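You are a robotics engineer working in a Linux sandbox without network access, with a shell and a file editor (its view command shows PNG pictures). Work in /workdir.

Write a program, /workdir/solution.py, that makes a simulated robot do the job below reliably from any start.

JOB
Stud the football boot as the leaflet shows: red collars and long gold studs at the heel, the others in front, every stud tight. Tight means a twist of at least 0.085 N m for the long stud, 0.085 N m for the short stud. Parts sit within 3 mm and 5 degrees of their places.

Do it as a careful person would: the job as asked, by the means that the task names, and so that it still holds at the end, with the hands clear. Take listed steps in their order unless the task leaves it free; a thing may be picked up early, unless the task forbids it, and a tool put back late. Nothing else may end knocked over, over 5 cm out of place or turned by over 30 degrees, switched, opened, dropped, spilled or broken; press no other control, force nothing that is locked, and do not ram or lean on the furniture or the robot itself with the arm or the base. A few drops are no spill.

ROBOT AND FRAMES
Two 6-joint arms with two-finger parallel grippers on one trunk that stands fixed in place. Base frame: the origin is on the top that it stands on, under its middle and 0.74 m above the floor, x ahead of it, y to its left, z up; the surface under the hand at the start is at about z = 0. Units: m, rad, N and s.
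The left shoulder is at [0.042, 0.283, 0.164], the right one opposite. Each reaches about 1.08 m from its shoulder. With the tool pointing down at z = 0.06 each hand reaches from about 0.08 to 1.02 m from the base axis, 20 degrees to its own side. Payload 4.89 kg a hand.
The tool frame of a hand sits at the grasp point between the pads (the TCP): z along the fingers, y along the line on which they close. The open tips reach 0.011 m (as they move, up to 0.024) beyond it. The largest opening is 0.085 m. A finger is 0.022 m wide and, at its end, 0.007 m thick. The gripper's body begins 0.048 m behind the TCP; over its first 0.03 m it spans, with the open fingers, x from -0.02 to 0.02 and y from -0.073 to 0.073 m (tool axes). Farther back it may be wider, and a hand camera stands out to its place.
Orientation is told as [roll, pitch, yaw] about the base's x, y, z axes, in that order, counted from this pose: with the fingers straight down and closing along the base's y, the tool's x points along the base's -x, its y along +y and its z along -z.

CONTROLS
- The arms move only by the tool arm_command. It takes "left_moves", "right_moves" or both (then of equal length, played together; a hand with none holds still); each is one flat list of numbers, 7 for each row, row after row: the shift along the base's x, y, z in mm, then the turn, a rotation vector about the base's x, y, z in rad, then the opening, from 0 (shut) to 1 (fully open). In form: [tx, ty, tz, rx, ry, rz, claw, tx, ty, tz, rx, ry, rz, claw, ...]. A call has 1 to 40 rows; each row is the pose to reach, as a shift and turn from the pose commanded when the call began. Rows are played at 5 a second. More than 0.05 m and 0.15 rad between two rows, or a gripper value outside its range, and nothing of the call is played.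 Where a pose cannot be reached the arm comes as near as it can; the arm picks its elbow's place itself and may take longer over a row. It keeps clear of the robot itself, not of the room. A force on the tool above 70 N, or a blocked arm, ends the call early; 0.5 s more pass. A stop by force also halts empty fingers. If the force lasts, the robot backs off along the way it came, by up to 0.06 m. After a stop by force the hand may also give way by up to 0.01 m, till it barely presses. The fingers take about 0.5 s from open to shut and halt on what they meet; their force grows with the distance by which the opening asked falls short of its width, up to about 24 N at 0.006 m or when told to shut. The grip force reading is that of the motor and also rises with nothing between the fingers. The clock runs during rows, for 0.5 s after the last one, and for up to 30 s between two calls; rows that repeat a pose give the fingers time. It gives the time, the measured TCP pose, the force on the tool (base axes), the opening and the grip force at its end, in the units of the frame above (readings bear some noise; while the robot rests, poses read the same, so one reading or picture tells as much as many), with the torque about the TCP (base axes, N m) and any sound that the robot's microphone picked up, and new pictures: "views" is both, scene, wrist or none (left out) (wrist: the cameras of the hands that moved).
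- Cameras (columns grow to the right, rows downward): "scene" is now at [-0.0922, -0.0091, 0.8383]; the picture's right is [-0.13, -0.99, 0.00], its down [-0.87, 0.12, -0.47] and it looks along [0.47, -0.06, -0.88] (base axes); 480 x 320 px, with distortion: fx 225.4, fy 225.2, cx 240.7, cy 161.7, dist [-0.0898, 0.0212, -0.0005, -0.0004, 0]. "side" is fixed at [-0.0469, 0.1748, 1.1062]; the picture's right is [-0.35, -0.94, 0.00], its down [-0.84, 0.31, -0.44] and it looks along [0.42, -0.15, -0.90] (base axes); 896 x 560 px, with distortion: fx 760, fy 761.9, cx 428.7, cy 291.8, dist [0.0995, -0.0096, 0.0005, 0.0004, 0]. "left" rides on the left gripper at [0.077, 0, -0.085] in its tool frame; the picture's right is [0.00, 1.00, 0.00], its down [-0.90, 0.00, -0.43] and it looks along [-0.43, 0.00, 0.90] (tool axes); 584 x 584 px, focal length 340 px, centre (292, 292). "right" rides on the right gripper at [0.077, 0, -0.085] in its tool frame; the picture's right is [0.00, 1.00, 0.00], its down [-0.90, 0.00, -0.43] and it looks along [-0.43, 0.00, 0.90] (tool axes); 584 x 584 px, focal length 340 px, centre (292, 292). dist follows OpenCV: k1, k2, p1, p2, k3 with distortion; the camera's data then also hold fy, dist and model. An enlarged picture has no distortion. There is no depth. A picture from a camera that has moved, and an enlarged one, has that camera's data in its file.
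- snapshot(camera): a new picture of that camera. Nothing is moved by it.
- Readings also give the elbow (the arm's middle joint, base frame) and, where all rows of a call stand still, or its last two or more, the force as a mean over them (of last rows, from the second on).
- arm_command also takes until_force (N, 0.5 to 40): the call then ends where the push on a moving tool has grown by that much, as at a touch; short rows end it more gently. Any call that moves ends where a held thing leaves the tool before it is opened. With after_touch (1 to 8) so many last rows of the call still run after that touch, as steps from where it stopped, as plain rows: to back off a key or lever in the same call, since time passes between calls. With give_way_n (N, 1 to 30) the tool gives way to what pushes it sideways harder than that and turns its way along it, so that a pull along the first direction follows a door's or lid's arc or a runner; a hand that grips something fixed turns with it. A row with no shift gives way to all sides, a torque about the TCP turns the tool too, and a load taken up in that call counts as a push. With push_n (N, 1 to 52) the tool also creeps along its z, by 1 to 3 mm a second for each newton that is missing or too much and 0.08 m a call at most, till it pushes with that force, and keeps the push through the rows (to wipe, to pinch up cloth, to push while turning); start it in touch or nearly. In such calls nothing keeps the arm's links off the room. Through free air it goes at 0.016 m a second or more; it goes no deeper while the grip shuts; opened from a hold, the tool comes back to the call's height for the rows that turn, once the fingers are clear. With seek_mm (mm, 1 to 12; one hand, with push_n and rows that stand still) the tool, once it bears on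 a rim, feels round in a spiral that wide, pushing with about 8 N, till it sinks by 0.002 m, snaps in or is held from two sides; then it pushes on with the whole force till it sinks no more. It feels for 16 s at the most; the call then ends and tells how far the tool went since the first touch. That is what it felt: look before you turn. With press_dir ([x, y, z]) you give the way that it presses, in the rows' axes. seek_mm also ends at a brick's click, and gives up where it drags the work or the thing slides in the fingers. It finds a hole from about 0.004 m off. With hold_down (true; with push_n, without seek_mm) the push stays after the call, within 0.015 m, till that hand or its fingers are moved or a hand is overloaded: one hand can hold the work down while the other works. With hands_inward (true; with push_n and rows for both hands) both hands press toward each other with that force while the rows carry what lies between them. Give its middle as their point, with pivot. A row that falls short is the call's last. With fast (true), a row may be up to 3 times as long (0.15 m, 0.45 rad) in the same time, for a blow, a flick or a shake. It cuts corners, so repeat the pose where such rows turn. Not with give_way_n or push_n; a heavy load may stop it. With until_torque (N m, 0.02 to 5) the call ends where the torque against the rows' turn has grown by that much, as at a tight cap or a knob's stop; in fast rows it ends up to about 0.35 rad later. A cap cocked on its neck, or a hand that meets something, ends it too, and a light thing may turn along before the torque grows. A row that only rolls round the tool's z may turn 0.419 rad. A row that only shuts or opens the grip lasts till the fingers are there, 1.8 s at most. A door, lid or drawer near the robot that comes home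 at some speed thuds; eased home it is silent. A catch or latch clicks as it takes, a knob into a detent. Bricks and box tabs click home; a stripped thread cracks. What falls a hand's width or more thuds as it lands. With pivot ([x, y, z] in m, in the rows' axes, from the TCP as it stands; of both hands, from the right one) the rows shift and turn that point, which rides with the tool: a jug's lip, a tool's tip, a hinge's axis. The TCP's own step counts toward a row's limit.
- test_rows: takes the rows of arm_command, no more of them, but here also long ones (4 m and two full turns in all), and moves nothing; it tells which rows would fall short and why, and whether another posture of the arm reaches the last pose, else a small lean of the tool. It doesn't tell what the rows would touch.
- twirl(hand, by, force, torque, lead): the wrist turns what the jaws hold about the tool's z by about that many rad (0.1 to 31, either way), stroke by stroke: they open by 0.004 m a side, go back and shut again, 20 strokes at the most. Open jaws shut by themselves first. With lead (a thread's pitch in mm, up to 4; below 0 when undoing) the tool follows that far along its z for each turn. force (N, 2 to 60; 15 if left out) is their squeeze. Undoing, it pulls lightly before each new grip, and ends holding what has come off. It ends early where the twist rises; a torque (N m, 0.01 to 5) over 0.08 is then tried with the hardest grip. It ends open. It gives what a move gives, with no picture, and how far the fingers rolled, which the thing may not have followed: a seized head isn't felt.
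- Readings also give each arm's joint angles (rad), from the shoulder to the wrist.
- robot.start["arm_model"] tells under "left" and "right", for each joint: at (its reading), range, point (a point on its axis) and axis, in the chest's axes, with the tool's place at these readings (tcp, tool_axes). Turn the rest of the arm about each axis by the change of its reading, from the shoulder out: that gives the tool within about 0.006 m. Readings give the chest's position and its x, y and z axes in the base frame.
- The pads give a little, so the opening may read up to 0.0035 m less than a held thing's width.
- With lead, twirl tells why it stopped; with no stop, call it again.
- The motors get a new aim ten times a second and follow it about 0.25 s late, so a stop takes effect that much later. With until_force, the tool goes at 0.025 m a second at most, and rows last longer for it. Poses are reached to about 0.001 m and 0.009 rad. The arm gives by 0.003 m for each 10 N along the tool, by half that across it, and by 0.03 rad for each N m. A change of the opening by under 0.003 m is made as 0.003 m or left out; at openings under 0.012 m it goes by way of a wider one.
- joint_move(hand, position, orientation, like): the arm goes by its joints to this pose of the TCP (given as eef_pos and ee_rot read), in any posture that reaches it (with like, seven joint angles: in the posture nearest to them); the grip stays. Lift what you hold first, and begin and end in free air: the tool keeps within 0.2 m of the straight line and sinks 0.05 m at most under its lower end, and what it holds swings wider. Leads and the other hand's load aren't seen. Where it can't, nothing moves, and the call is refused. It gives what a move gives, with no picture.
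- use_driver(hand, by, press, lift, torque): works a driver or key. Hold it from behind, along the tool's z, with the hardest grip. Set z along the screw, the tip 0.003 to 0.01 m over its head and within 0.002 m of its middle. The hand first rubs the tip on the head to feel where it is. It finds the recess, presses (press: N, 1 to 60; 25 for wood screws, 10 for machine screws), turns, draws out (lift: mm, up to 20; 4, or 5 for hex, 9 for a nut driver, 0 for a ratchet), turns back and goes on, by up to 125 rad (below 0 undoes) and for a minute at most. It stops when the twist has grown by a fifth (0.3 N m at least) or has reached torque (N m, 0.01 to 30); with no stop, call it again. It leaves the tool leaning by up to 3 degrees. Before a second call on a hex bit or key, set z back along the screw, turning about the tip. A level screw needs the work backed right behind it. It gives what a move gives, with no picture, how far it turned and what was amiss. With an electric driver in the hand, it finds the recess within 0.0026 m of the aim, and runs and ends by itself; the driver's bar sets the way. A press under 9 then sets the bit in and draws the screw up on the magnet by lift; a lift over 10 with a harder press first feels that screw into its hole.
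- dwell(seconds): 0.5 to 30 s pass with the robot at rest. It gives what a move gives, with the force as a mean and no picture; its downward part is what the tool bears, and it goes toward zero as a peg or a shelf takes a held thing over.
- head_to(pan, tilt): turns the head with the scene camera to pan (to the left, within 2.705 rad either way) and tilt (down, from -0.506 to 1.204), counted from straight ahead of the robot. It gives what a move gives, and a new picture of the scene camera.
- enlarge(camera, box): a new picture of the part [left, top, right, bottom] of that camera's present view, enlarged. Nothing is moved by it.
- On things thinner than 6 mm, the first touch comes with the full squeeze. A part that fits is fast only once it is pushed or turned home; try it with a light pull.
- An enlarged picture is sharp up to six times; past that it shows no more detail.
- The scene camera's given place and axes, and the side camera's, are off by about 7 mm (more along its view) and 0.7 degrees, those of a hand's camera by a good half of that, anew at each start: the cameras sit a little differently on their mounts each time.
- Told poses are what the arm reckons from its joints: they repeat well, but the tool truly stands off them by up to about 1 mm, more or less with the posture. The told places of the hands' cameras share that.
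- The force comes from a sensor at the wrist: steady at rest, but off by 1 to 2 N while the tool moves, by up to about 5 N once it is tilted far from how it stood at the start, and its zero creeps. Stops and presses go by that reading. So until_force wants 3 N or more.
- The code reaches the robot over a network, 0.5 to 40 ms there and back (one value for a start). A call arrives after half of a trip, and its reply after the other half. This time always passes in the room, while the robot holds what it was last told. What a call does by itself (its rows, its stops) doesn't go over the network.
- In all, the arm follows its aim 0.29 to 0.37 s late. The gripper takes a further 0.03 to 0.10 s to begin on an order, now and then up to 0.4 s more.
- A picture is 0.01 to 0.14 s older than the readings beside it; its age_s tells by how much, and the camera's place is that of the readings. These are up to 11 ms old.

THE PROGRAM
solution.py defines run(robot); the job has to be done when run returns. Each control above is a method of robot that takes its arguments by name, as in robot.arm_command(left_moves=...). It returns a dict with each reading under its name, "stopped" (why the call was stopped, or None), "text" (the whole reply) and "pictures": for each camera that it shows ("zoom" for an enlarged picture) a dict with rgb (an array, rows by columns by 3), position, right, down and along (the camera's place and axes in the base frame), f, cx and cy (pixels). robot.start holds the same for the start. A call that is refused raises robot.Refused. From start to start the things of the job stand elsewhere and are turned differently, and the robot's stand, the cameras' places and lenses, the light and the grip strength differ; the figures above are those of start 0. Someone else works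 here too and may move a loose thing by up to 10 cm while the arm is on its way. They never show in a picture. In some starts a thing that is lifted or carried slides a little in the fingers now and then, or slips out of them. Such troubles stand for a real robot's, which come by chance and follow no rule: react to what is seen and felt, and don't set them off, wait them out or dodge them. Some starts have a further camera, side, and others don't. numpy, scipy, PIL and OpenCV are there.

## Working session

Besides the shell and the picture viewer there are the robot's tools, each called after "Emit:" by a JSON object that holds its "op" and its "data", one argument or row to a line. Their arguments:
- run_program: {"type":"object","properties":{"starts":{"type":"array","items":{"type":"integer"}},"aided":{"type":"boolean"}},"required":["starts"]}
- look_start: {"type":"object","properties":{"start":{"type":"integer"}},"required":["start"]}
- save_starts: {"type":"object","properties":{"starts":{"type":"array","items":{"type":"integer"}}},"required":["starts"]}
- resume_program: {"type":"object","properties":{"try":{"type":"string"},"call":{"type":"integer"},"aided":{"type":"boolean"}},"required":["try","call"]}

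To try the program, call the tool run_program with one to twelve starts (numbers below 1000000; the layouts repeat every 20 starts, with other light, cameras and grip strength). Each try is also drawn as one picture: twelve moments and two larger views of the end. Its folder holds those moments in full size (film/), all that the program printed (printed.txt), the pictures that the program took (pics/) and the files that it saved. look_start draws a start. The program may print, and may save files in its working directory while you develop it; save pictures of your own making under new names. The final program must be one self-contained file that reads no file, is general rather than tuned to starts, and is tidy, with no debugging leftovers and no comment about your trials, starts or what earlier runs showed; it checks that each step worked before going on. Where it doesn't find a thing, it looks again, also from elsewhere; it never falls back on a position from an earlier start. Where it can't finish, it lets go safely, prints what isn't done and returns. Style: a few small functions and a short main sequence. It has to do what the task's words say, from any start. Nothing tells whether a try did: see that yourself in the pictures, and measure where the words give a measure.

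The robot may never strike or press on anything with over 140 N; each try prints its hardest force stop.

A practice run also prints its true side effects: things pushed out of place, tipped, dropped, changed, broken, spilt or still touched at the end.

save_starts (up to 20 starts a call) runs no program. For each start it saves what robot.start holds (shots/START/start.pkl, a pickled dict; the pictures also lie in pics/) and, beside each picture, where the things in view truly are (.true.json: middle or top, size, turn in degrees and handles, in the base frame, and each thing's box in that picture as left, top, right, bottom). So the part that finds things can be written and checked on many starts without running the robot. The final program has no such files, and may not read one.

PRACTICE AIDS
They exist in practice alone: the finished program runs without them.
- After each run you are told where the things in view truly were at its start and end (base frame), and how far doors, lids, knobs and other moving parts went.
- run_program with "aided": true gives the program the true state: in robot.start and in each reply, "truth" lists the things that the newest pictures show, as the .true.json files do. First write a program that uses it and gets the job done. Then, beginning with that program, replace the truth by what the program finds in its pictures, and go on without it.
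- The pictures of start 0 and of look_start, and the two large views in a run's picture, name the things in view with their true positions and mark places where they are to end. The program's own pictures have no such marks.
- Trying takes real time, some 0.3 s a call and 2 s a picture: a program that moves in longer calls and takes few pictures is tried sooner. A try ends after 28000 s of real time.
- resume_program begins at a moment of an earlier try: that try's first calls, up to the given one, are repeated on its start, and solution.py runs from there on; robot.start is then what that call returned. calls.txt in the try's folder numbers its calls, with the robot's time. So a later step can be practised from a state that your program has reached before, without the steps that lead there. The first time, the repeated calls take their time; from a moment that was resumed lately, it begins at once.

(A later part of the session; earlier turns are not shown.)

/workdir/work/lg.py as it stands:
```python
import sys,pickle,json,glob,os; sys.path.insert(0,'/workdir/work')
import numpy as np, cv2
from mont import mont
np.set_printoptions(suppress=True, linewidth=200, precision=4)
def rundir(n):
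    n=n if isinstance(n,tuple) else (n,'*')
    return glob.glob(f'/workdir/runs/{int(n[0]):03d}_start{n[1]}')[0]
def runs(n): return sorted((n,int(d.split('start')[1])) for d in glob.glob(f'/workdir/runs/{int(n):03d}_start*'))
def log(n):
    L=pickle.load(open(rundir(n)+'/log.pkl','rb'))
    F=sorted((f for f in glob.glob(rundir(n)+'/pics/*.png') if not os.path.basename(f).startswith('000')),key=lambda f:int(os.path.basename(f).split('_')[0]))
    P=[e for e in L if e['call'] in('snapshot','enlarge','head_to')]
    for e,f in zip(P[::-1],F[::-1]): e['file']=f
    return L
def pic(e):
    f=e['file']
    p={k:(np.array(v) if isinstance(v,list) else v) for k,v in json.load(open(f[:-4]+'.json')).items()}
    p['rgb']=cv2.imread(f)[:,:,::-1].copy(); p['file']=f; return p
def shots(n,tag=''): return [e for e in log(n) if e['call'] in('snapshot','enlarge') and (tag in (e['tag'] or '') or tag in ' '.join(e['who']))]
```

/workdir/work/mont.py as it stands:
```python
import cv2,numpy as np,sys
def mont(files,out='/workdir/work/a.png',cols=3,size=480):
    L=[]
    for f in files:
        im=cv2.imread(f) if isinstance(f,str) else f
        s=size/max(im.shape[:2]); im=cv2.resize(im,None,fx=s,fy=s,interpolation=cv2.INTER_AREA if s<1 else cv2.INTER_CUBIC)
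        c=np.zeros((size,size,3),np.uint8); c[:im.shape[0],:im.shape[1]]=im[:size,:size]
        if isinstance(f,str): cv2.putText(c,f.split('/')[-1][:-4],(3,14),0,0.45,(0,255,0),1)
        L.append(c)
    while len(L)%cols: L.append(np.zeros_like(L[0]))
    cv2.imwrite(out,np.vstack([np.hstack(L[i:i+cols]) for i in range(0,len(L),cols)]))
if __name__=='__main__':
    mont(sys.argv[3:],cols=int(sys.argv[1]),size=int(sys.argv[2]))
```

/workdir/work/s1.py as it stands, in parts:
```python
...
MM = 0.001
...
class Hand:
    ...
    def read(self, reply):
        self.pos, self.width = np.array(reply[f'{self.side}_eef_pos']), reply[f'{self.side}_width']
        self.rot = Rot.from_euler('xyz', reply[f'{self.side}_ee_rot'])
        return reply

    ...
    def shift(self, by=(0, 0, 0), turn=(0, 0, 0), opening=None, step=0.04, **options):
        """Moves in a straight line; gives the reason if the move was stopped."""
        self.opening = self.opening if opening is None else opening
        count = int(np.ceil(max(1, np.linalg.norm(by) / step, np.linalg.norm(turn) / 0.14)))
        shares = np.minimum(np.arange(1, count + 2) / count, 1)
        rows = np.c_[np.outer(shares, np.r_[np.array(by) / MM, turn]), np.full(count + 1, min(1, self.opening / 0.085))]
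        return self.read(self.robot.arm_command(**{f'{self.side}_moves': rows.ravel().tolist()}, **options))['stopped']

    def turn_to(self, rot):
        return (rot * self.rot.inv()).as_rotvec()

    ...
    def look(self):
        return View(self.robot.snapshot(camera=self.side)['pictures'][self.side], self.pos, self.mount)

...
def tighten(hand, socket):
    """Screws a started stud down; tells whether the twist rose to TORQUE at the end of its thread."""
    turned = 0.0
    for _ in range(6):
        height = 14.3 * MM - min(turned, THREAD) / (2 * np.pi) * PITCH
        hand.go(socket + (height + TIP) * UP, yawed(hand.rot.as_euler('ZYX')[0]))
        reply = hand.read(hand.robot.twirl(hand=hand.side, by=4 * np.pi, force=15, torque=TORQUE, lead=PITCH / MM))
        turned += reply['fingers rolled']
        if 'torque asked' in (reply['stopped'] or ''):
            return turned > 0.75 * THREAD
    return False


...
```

View /workdir/runs/021_start25/film.png

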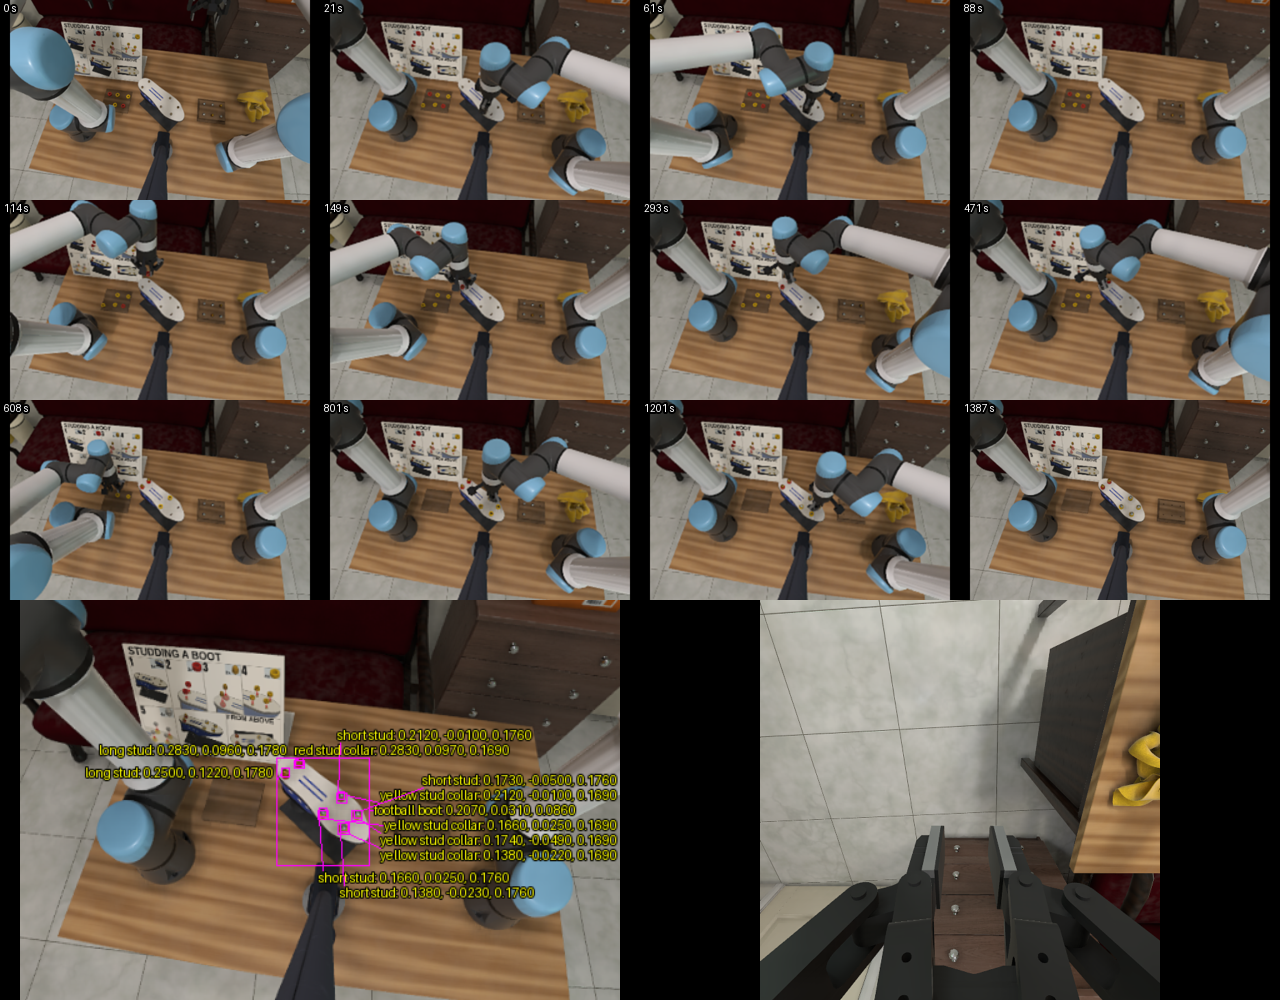

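```bash
cd /workdir; cat > work/o2.py <<'EOF'
from lg import *
for r in runs(18):
    L=log(r); out=[]
    for i,e in enumerate(L):
        if e['call']=='enlarge' and 'stud' in (e['tag'] or '') and e['tag'].split()[0] in('held','done'):
            T=[t for t in e['reply'].get('truth',[]) if t['name'] in('long stud','short stud') and t['centre'][2]>0.1]
            t=min(T,key=lambda t:np.linalg.norm(np.array(t['centre'][:2])-e['pos'][:2])+ (0 if e['tag'][0]=='d' else -t['centre'][2]*10))
            if e['tag'][0]=='h': y0=t['yaw']; tw=0
            else: out.append(f"{y0:.0f}>{t['yaw']:.0f}:{(y0-t['yaw'])%360:.0f}({tw:.2f})")
        if e['call']=='twirl': tw+=e['reply']['fingers rolled']
    print(r[1],*out)
EOF
cd work; python3 o2.py
```

```text
24 -31>96:233(33.27) -30>97:233(33.27) -90>37:233(33.00) 30>157:233(33.00) -30>82:248(32.55) -30>92:238(33.00)
25 -30>95:235(32.93) -30>95:235(33.21) -90>34:236(32.95) -30>94:236(33.21) -30>96:234(32.93) -30>94:236(33.21)
39 -90>56:214(32.86) -30>96:234(33.04) 30>158:232(32.95) -90>32:238(33.13) -30>97:233(32.97) -90>37:233(32.13)
41 -30>97:233(33.35) -30>87:243(32.46) -30>92:238(33.07) -30>96:234(33.35) -30>96:234(33.07) -30>97:233(33.09)
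47 -30>95:235(33.35) -30>94:236(33.35) -30>92:238(32.90) -30>89:241(33.07) -30>94:236(33.07) -30>93:237(33.07)
48 -30>96:234(33.27) -30>101:229(33.09) -29>101:230(33.20) -30>75:255(32.48) -29>94:237(32.93) -30>97:233(32.93)
52 -30>98:232(32.99) -30>98:232(32.99) -150>-23:233(33.16) -30>102:228(32.01) -31>98:231(33.34) -30>97:233(33.16)
53 -30>96:234(33.09) -30>101:229(32.74) -30>95:235(33.09) -30>95:235(33.27) -30>101:229(32.72) -30>91:239(33.27)
55 -30>96:234(32.95) -30>94:236(32.95) -30>96:234(33.13) -30>94:236(33.13) -30>99:231(33.30) 30>154:236(33.30)
57 -30>96:234(32.85) -30>94:236(33.13) -29>101:230(33.04) -30>94:236(32.95) -30>95:235(32.95) -30>93:237(32.32)
58 -30>81:249(33.35) -30>92:238(33.09) -30>96:234(33.09) -30>97:233(33.09) -30>97:233(33.09) -30>95:235(33.09)
63 -30>93:237(33.32) -30>101:229(33.14) -30>92:238(32.97) -29>94:237(32.97) -30>93:237(32.97) -30>94:236(32.79)
```

```bash
cd /workdir; cut -c1-250 runs/019_start24/out.txt | tail -12; cut -c1-120 runs/020_start24/out.txt | tail -26
```

```text
cut: runs/019_start24/out.txt: No such file or directory
cut: runs/020_start24/out.txt: No such file or directory
```

```bash
cd /workdir; cut -c1-250 runs/019_start24/printed.txt | tail -12; cut -c1-140 runs/020_start24/printed.txt | tail -26
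```

```text
on 1.107 [0.04, -0.03, 0.0] [ 0.1 -0.4  0.5] 0.014 [('football', -74.0), ('long stu', 94.0)]
on 1.077 [0.03, -0.1, 0.02] [-0.4 -0.5  0.6] 0.014 [('football', -74.0), ('long stu', 93.0)]
on 1.042 [0.13, 0.0, 0.04] [-0.1 -0.2  0.4] 0.014 [('football', -74.0), ('long stu', 91.0)]
on 1.016 [0.07, 0.05, 0.02] [ 0.3 -0.6  0.4] 0.014 [('football', -74.0), ('long stu', 89.0)]
on 0.983 [0.02, 0.04, 0.02] [-0.1 -0.7  0.4] 0.014 [('football', -74.0), ('long stu', 88.0)]
on 0.956 [0.17, 0.08, 0.05] [-0.1 -1.1  0.8] 0.014 [('football', -74.0), ('long stu', 86.0)]
open 0.956 [0.04, 0.03, -0.03] [ 0.3 -0.3  0.3] 0.0228 [('football', -74.0), ('long stu', 86.0)]
0.15 0.0 the twist at the wrist rose to the torque asked for [] [('football', -74.0), ('long stu', 81.0)]
0.2 0.017 the twist at the wrist rose to the torque asked for [] [('football', -74.0), ('long stu', 75.0)]
0.25 0.017 the twist at the wrist rose to the torque asked for [] [('football', -74.0), ('long stu', 71.0)]
0.3 0.017 the twist at the wrist rose to the torque asked for [] [('football', -74.0), ('long stu', 69.0)]
0.4 2.007 None [] [('football', -74.0), ('long stu', 24.0)]
6.283 None [-1.061  0.005 -0.003] [-74.0, -151.0]
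41.3 -0.02 [-0.01, -0.01, -0.01] 0.014 [ 0.  -0.4  0.4] [-74.0, 131.0] []
37.8 -0.01 [-0.02, -0.02, -0.02] 0.014 [-0.1 -0.1  0.6] [-74.0, 128.0] []
34.2 -0.02 [-0.02, -0.03, -0.03] 0.014 [ 0.  -0.4  0.6] [-74.0, 124.0] []
31.1 -0.01 [-0.02, -0.03, -0.02] 0.014 [ 0.2 -0.5  0.6] [-74.0, 121.0] []
27.4 -0.01 [-0.02, -0.02, -0.02] 0.014 [ 0.2 -0.4  0. ] [-74.0, 118.0] []
24.2 0.0 [-0.01, -0.01, -0.01] 0.014 [ 0.2 -0.7 -3.1] [-74.0, 114.0] []
20.7 0.02 [0.0, 0.0, -0.01] 0.014 [-0.2 -0.3 -3. ] [-74.0, 111.0] []
17.3 0.02 [-0.01, 0.0, 0.0] 0.014 [-0.3 -0.9 -3.1] [-74.0, 107.0] []
13.8 0.03 [-0.01, 0.0, 0.0] 0.014 [ 0.4 -0.2 -3. ] [-74.0, 104.0] []
10.4 0.04 [0.01, 0.0, 0.02] 0.014 [ 0.  -0.4 -3. ] [-74.0, 101.0] []
6.8 0.07 [-0.01, 0.0, -0.01] 0.014 [ 0.4 -0.7 -3.1] [-74.0, 97.0] []
3.5 0.1 [0.01, 0.01, 0.0] 0.014 [ 0.2 -0.7  0.1] [-74.0, 94.0] []
0.0 0.14 [0.04, 0.03, 0.04] 0.014 [-0.3  0.2  0.2] [-74.0, 91.0] []
-3.5 0.17 [0.07, 0.05, 0.03] 0.014 [ 0.1 -0.4  0.1] [-74.0, 88.0] []
-7.0 0.22 [0.08, 0.08, 0.06] 0.014 [ 0.  -0.2 -0.1] [-74.0, 85.0] []
-10.4 0.25 [0.11, 0.09, 0.06] 0.014 [0.3 0.  0.1] [-74.0, 82.0] []
-13.8 0.24 [0.13, 0.11, 0.11] 0.014 [-0.2 -0.7 -0.1] [-74.0, 78.0] []
-17.2 0.28 [0.13, 0.07, 0.08] 0.014 [ 0.2  0.2 -0.6] [-74.0, 76.0] []
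-20.5 0.38 [0.14, 0.13, 0.13] 0.0144 [-0.2 -0.2 -0.1] [-74.0, 73.0] []
-24.0 0.36 [0.19, 0.15, 0.15] 0.0144 [-0.1  0.1 -0.5] [-74.0, 70.0] []
-27.4 0.36 [0.15, 0.15, 0.1] 0.0144 [ 0.2 -0.2  0. ] [-74.0, 69.0] []
-30.8 0.36 [0.17, 0.13, 0.09] 0.0148 [ 0.4  0.  -0.6] [-74.0, 68.0] []
-34.2 0.3 [0.14, 0.09, 0.13] 0.0152 [-0.2 -0.2  0.2] [-74.0, 67.0] []
-37.9 0.27 [0.11, 0.09, 0.07] 0.0152 [ 0.1 -0.9  0.2] [-74.0, 66.0] []
-41.2 0.25 [0.16, 0.12, 0.09] 0.0156 [-0.3  0.3 -0.4] [-74.0, 66.0] []
```

```bash
cd /workdir; grep -A14 "^long stud 0" runs/018_start39/out.txt | cut -c1-200 | tail -11; grep -A15 "^short stud 3" runs/018_start48/out.txt | cut -c1-200 | tail -11;  grep -A14 "^long stud 0" runs/018_start58/out.txt | cut -c1-200 | tail -10; cd work; python3 - <<'EOF'
from lg import *
L=log((18,39))
e=[e for e in L if e['call']=='twirl'][2]
print(e['reply']['text'])
EOF
```

```text
   near [ 0.1955 -0.3285  0.02    0.      0.      0.004 ] 0.83
   touch [ 0.943  -0.1488  0.4327]
   gripped 0.014 [  6.7355   0.     -26.1084] 38.3
   inhand [[-2.5, -0.2, 4.1000000000000005, 1]] 0.014
   target 1.05 [0.999  0.9135 0.    ] 0.88 0.014
   down [-0.6234 -0.1834 13.0037] 0.014
   roll [-0.776  -1.3683 12.8001] [-4.5 -2.   2.9]
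   pull [-0.7492 -1.315  12.7965]
   twirl [-0.588  -0.3297 35.7   ] 12.566 5 None [-1.054 -0.01  -0.004] [-0.02, 0.04, -0.01]
   twirl [-0.888  -1.3297 33.4   ] 12.566 5 None [-1.056 -0.007  0.01 ] [0.14, 0.05, -0.01]
   twirl [-0.688  -1.3297 33.3   ] 7.732 5 the twist at the wrist rose to the torque asked for [ 0.455 -0.009  0.   ] [0.04, 0.17, 0.01]
   touch [-0.4258 -0.7095  0.4   ]
   gripped 0.0141 [  0.3703   0.     -24.8997] 36.8
   inhand [[-0.8, 0.5, 3.2, 1]] 0.0141
   target 1.05 [ 0.7177 -0.6592  0.    ] 0.96 0.0141
   down [-0.4281 -0.4058 13.1025] 0.0141
   roll [-0.4099 -1.2948 12.8016] [-1.4 -3.8  6.1]
   pull [-0.3858 -1.3385 12.8025]
   twirl [-0.5756 -0.9343 34.7   ] 12.566 5 None [-1.053  0.002  0.005] [-0.13, 0.03, 0.0]
   twirl [-0.9756  0.2657 34.8   ] 12.566 5 None [-1.052  0.     0.007] [-0.11, 0.0, -0.01]
   twirl [-0.7756  0.2657 33.1   ] 7.348 7 the twist at the wrist rose to the torque asked for [0.787 0.005 0.003] [-0.05, -0.02, 0.01]
   turned 32.480000000000004
   touch [ 0.2335 -0.243  -0.1039]
   gripped 0.014 [  2.0765   0.     -25.415 ] 40.1
   inhand [[-0.6, -0.2, 5.0, 0]] 0.014
   target 1.05 [0.1786 0.5921 0.    ] 0.97 0.014
   down [-0.1446 -0.0717 14.1004] 0.014
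   roll [-0.3385 -0.4423 12.6003] [0. 0. 3.]
   pull [-0.3385 -0.4423 12.6003]
   twirl [-0.4325 -0.3528 35.8   ] 12.566 5 None [-1.046  0.004 -0.007] [0.05, -0.04, 0.01]
   twirl [-0.6325 -0.2528 33.7   ] 12.566 5 None [-1.044 -0.005 -0.002] [0.01, 0.0, 0.01]
   twirl [-0.6325 -0.4528 33.3   ] 8.221 5 the twist at the wrist rose to the torque asked for [ 0.89  -0.005  0.005] [0.03, 0.0, -0.01]
t: 316.8
left_eef_pos: [0.2501, 0.9004, 0.3994]
left_ee_rot: [0.0, -0.002, -0.003]
left_force: [-0.1, -0.1, -0.8]
left_mean force: [-0.11, -0.12, -0.8]
left_torque: [0.01, -0.03, 0.0]
left_width: 0.0308
left_finger_force: 0.1
left_joint angles: [-1.457, 0.024, 0.0, 1.412, 1.436, 1.569, -1.461]
left_elbow: [0.068, 0.4299, 0.589]
right_eef_pos: [0.2558, -0.1759, 0.1983]
right_ee_rot: [0.0, -0.009, 0.455]
right_force: [1.2, -0.3, 0.5]
right_mean force: [1.0, -0.39, 0.6]
right_torque: [0.04, 0.17, 0.01]
right_width: 0.0216
right_finger_force: 0.0
right_joint angles: [0.454, -0.485, 0.0, 2.316, 1.84, 1.571, -0.002]
right_elbow: [-0.121, -0.5001, 0.5401]
chest position: [-0.0001, -0.0001, 0.164]
chest axes: [[1.0, 0.0, 0.0], [0.0, 1.0, 0.0], [0.0, 0.0, 1.0]]
head pan, tilt: [-0.204, 1.127]
fingers rolled: 7.732
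strokes: 5
stopped: the twist at the wrist rose to the torque asked for
```

```bash
cd /workdir; sed -i 's/height = 14.3 \* MM - min/height = 15 * MM - min/' work/s1.py; cat > work/dev2.py <<'EOF'


# ---- development harness ----
import pickle as _pickle, time as _time, inspect as _inspect, builtins as _b
np.set_printoptions(suppress=True, linewidth=200, precision=4)
_LOG = []
class _Spy:
    def __init__(s, robot):
        s._r, s.start, s.Refused, s.n, s.truth = robot, robot.start, robot.Refused, 0, []
    def __getattr__(s, name):
        def call(**kw):
            s.n += 1
            r = getattr(s._r, name)(**kw)
            fr = _inspect.stack(0)
            who = [f.function for f in fr[1:7]]
            h = next((f.frame.f_locals['self'] for f in fr[1:4] if isinstance(f.frame.f_locals.get('self'), Hand)), None)
            if r.get('pictures'): s.truth = r.get('truth', [])
            s.last = r
            if name != 'test_rows':
              _LOG.append(dict(n=s.n, call=name, who=who, kw={k: v for k, v in kw.items() if not k.endswith('moves')}, tag=None,
                             side=getattr(h, 'side', None), pos=getattr(h, 'pos', None), rot=h.rot.as_rotvec() if hasattr(h, 'rot') else None,
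                             mount=getattr(h, 'mount', None), reply={k: v for k, v in r.items() if k not in ('pictures',)}))
              if name == 'twirl': _b.print('   twirl', r['fingers rolled'], r['strokes'], r['stopped'], r['right_eef_pos'][2], r['right_ee_rot'][2])
              elif r.get('stopped') and 'as much as was asked' not in r['stopped']: _b.print('   !! call', s.n, who[:4], r['stopped'][:200])
              snd = [l[:200] for l in r['text'].split('\n') if 'sound' in l or 'heard' in l or 'out of reach' in l or 'crack' in l or 'thud' in l]
              if snd: _b.print('   !! call', s.n, who[:4], snd)
            return r
        return call
_go = Hand.go
def go(h, pos, rot=None, **o):
    ok = _go(h, pos, rot, **o)
    if not ok: _b.print('   short', h.robot.n, _inspect.stack(0)[1].function, ((h.pos - pos) / MM).round(1), np.linalg.norm(h.turn_to(rot or h.rot)).round(3) if rot is not None else '')
    return ok
Hand.go = go
_fit = fit
def fit(view, kind, pose, *a, **k):
    p, s = _fit(view, kind, pose, *a, **k)
    f = _inspect.stack(0)
    if f[1].function != 'sight_sockets': _b.print('   fit', f[2].function, kind.name, round(s, 2), p[:3].round(4), ((p - pose)[:2] / MM).round(1))
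    return p, s
_mount = mount
def mount(hand, kind, boot, k):
    _b.print(kind.name, k, 'call', hand.robot.n)
    return _mount(hand, kind, boot, k)
_run = run
def run(robot):
    t0 = _time.time()
    out = open('out.txt', 'w')
    import sys
    keep, sys.stdout = sys.stdout, out
    try:
        _run(_Spy(robot))
    except Exception:
        import traceback; traceback.print_exc(file=out); traceback.print_exc(file=keep)
    finally:
        sys.stdout = keep; out.close()
        _pickle.dump(_LOG, open('log.pkl', 'wb')); _b.print('real time', round(_time.time() - t0))
        _b.print(''.join(l for l in open('out.txt') if any(w in l for w in ('for socket', 'camera:', 'Not done')))[:700])
EOF
cat > work/probe.py <<'EOF'
_tighten = tighten
def tighten(hand, socket):
    ok = _tighten(hand, socket)
    def yaw():
        hand.look()
        T = [t for t in hand.robot.truth if t['name'] in ('long stud', 'short stud') and np.linalg.norm(np.array(t['centre']) - socket) < 0.02]
        return T[0]['yaw'] if T else None
    y0, zero = yaw(), hand.robot.last['right_torque'][2]
    hand.shift(opening=0)
    a = [hand.robot.last['right_torque'][2], hand.width]
    for i in range(2):
        a.append(hand.read(hand.robot.arm_command(right_moves=[0, 0, 0, 0, 0, -0.06, 0]))['right_torque'][2])
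    hand.shift(opening=0.024)
    print('   probe', ok, y0, yaw(), zero, a)
    return ok
EOF
cat work/s1.py work/dev2.py work/probe.py > solution.py
```

```text
(no output)
```

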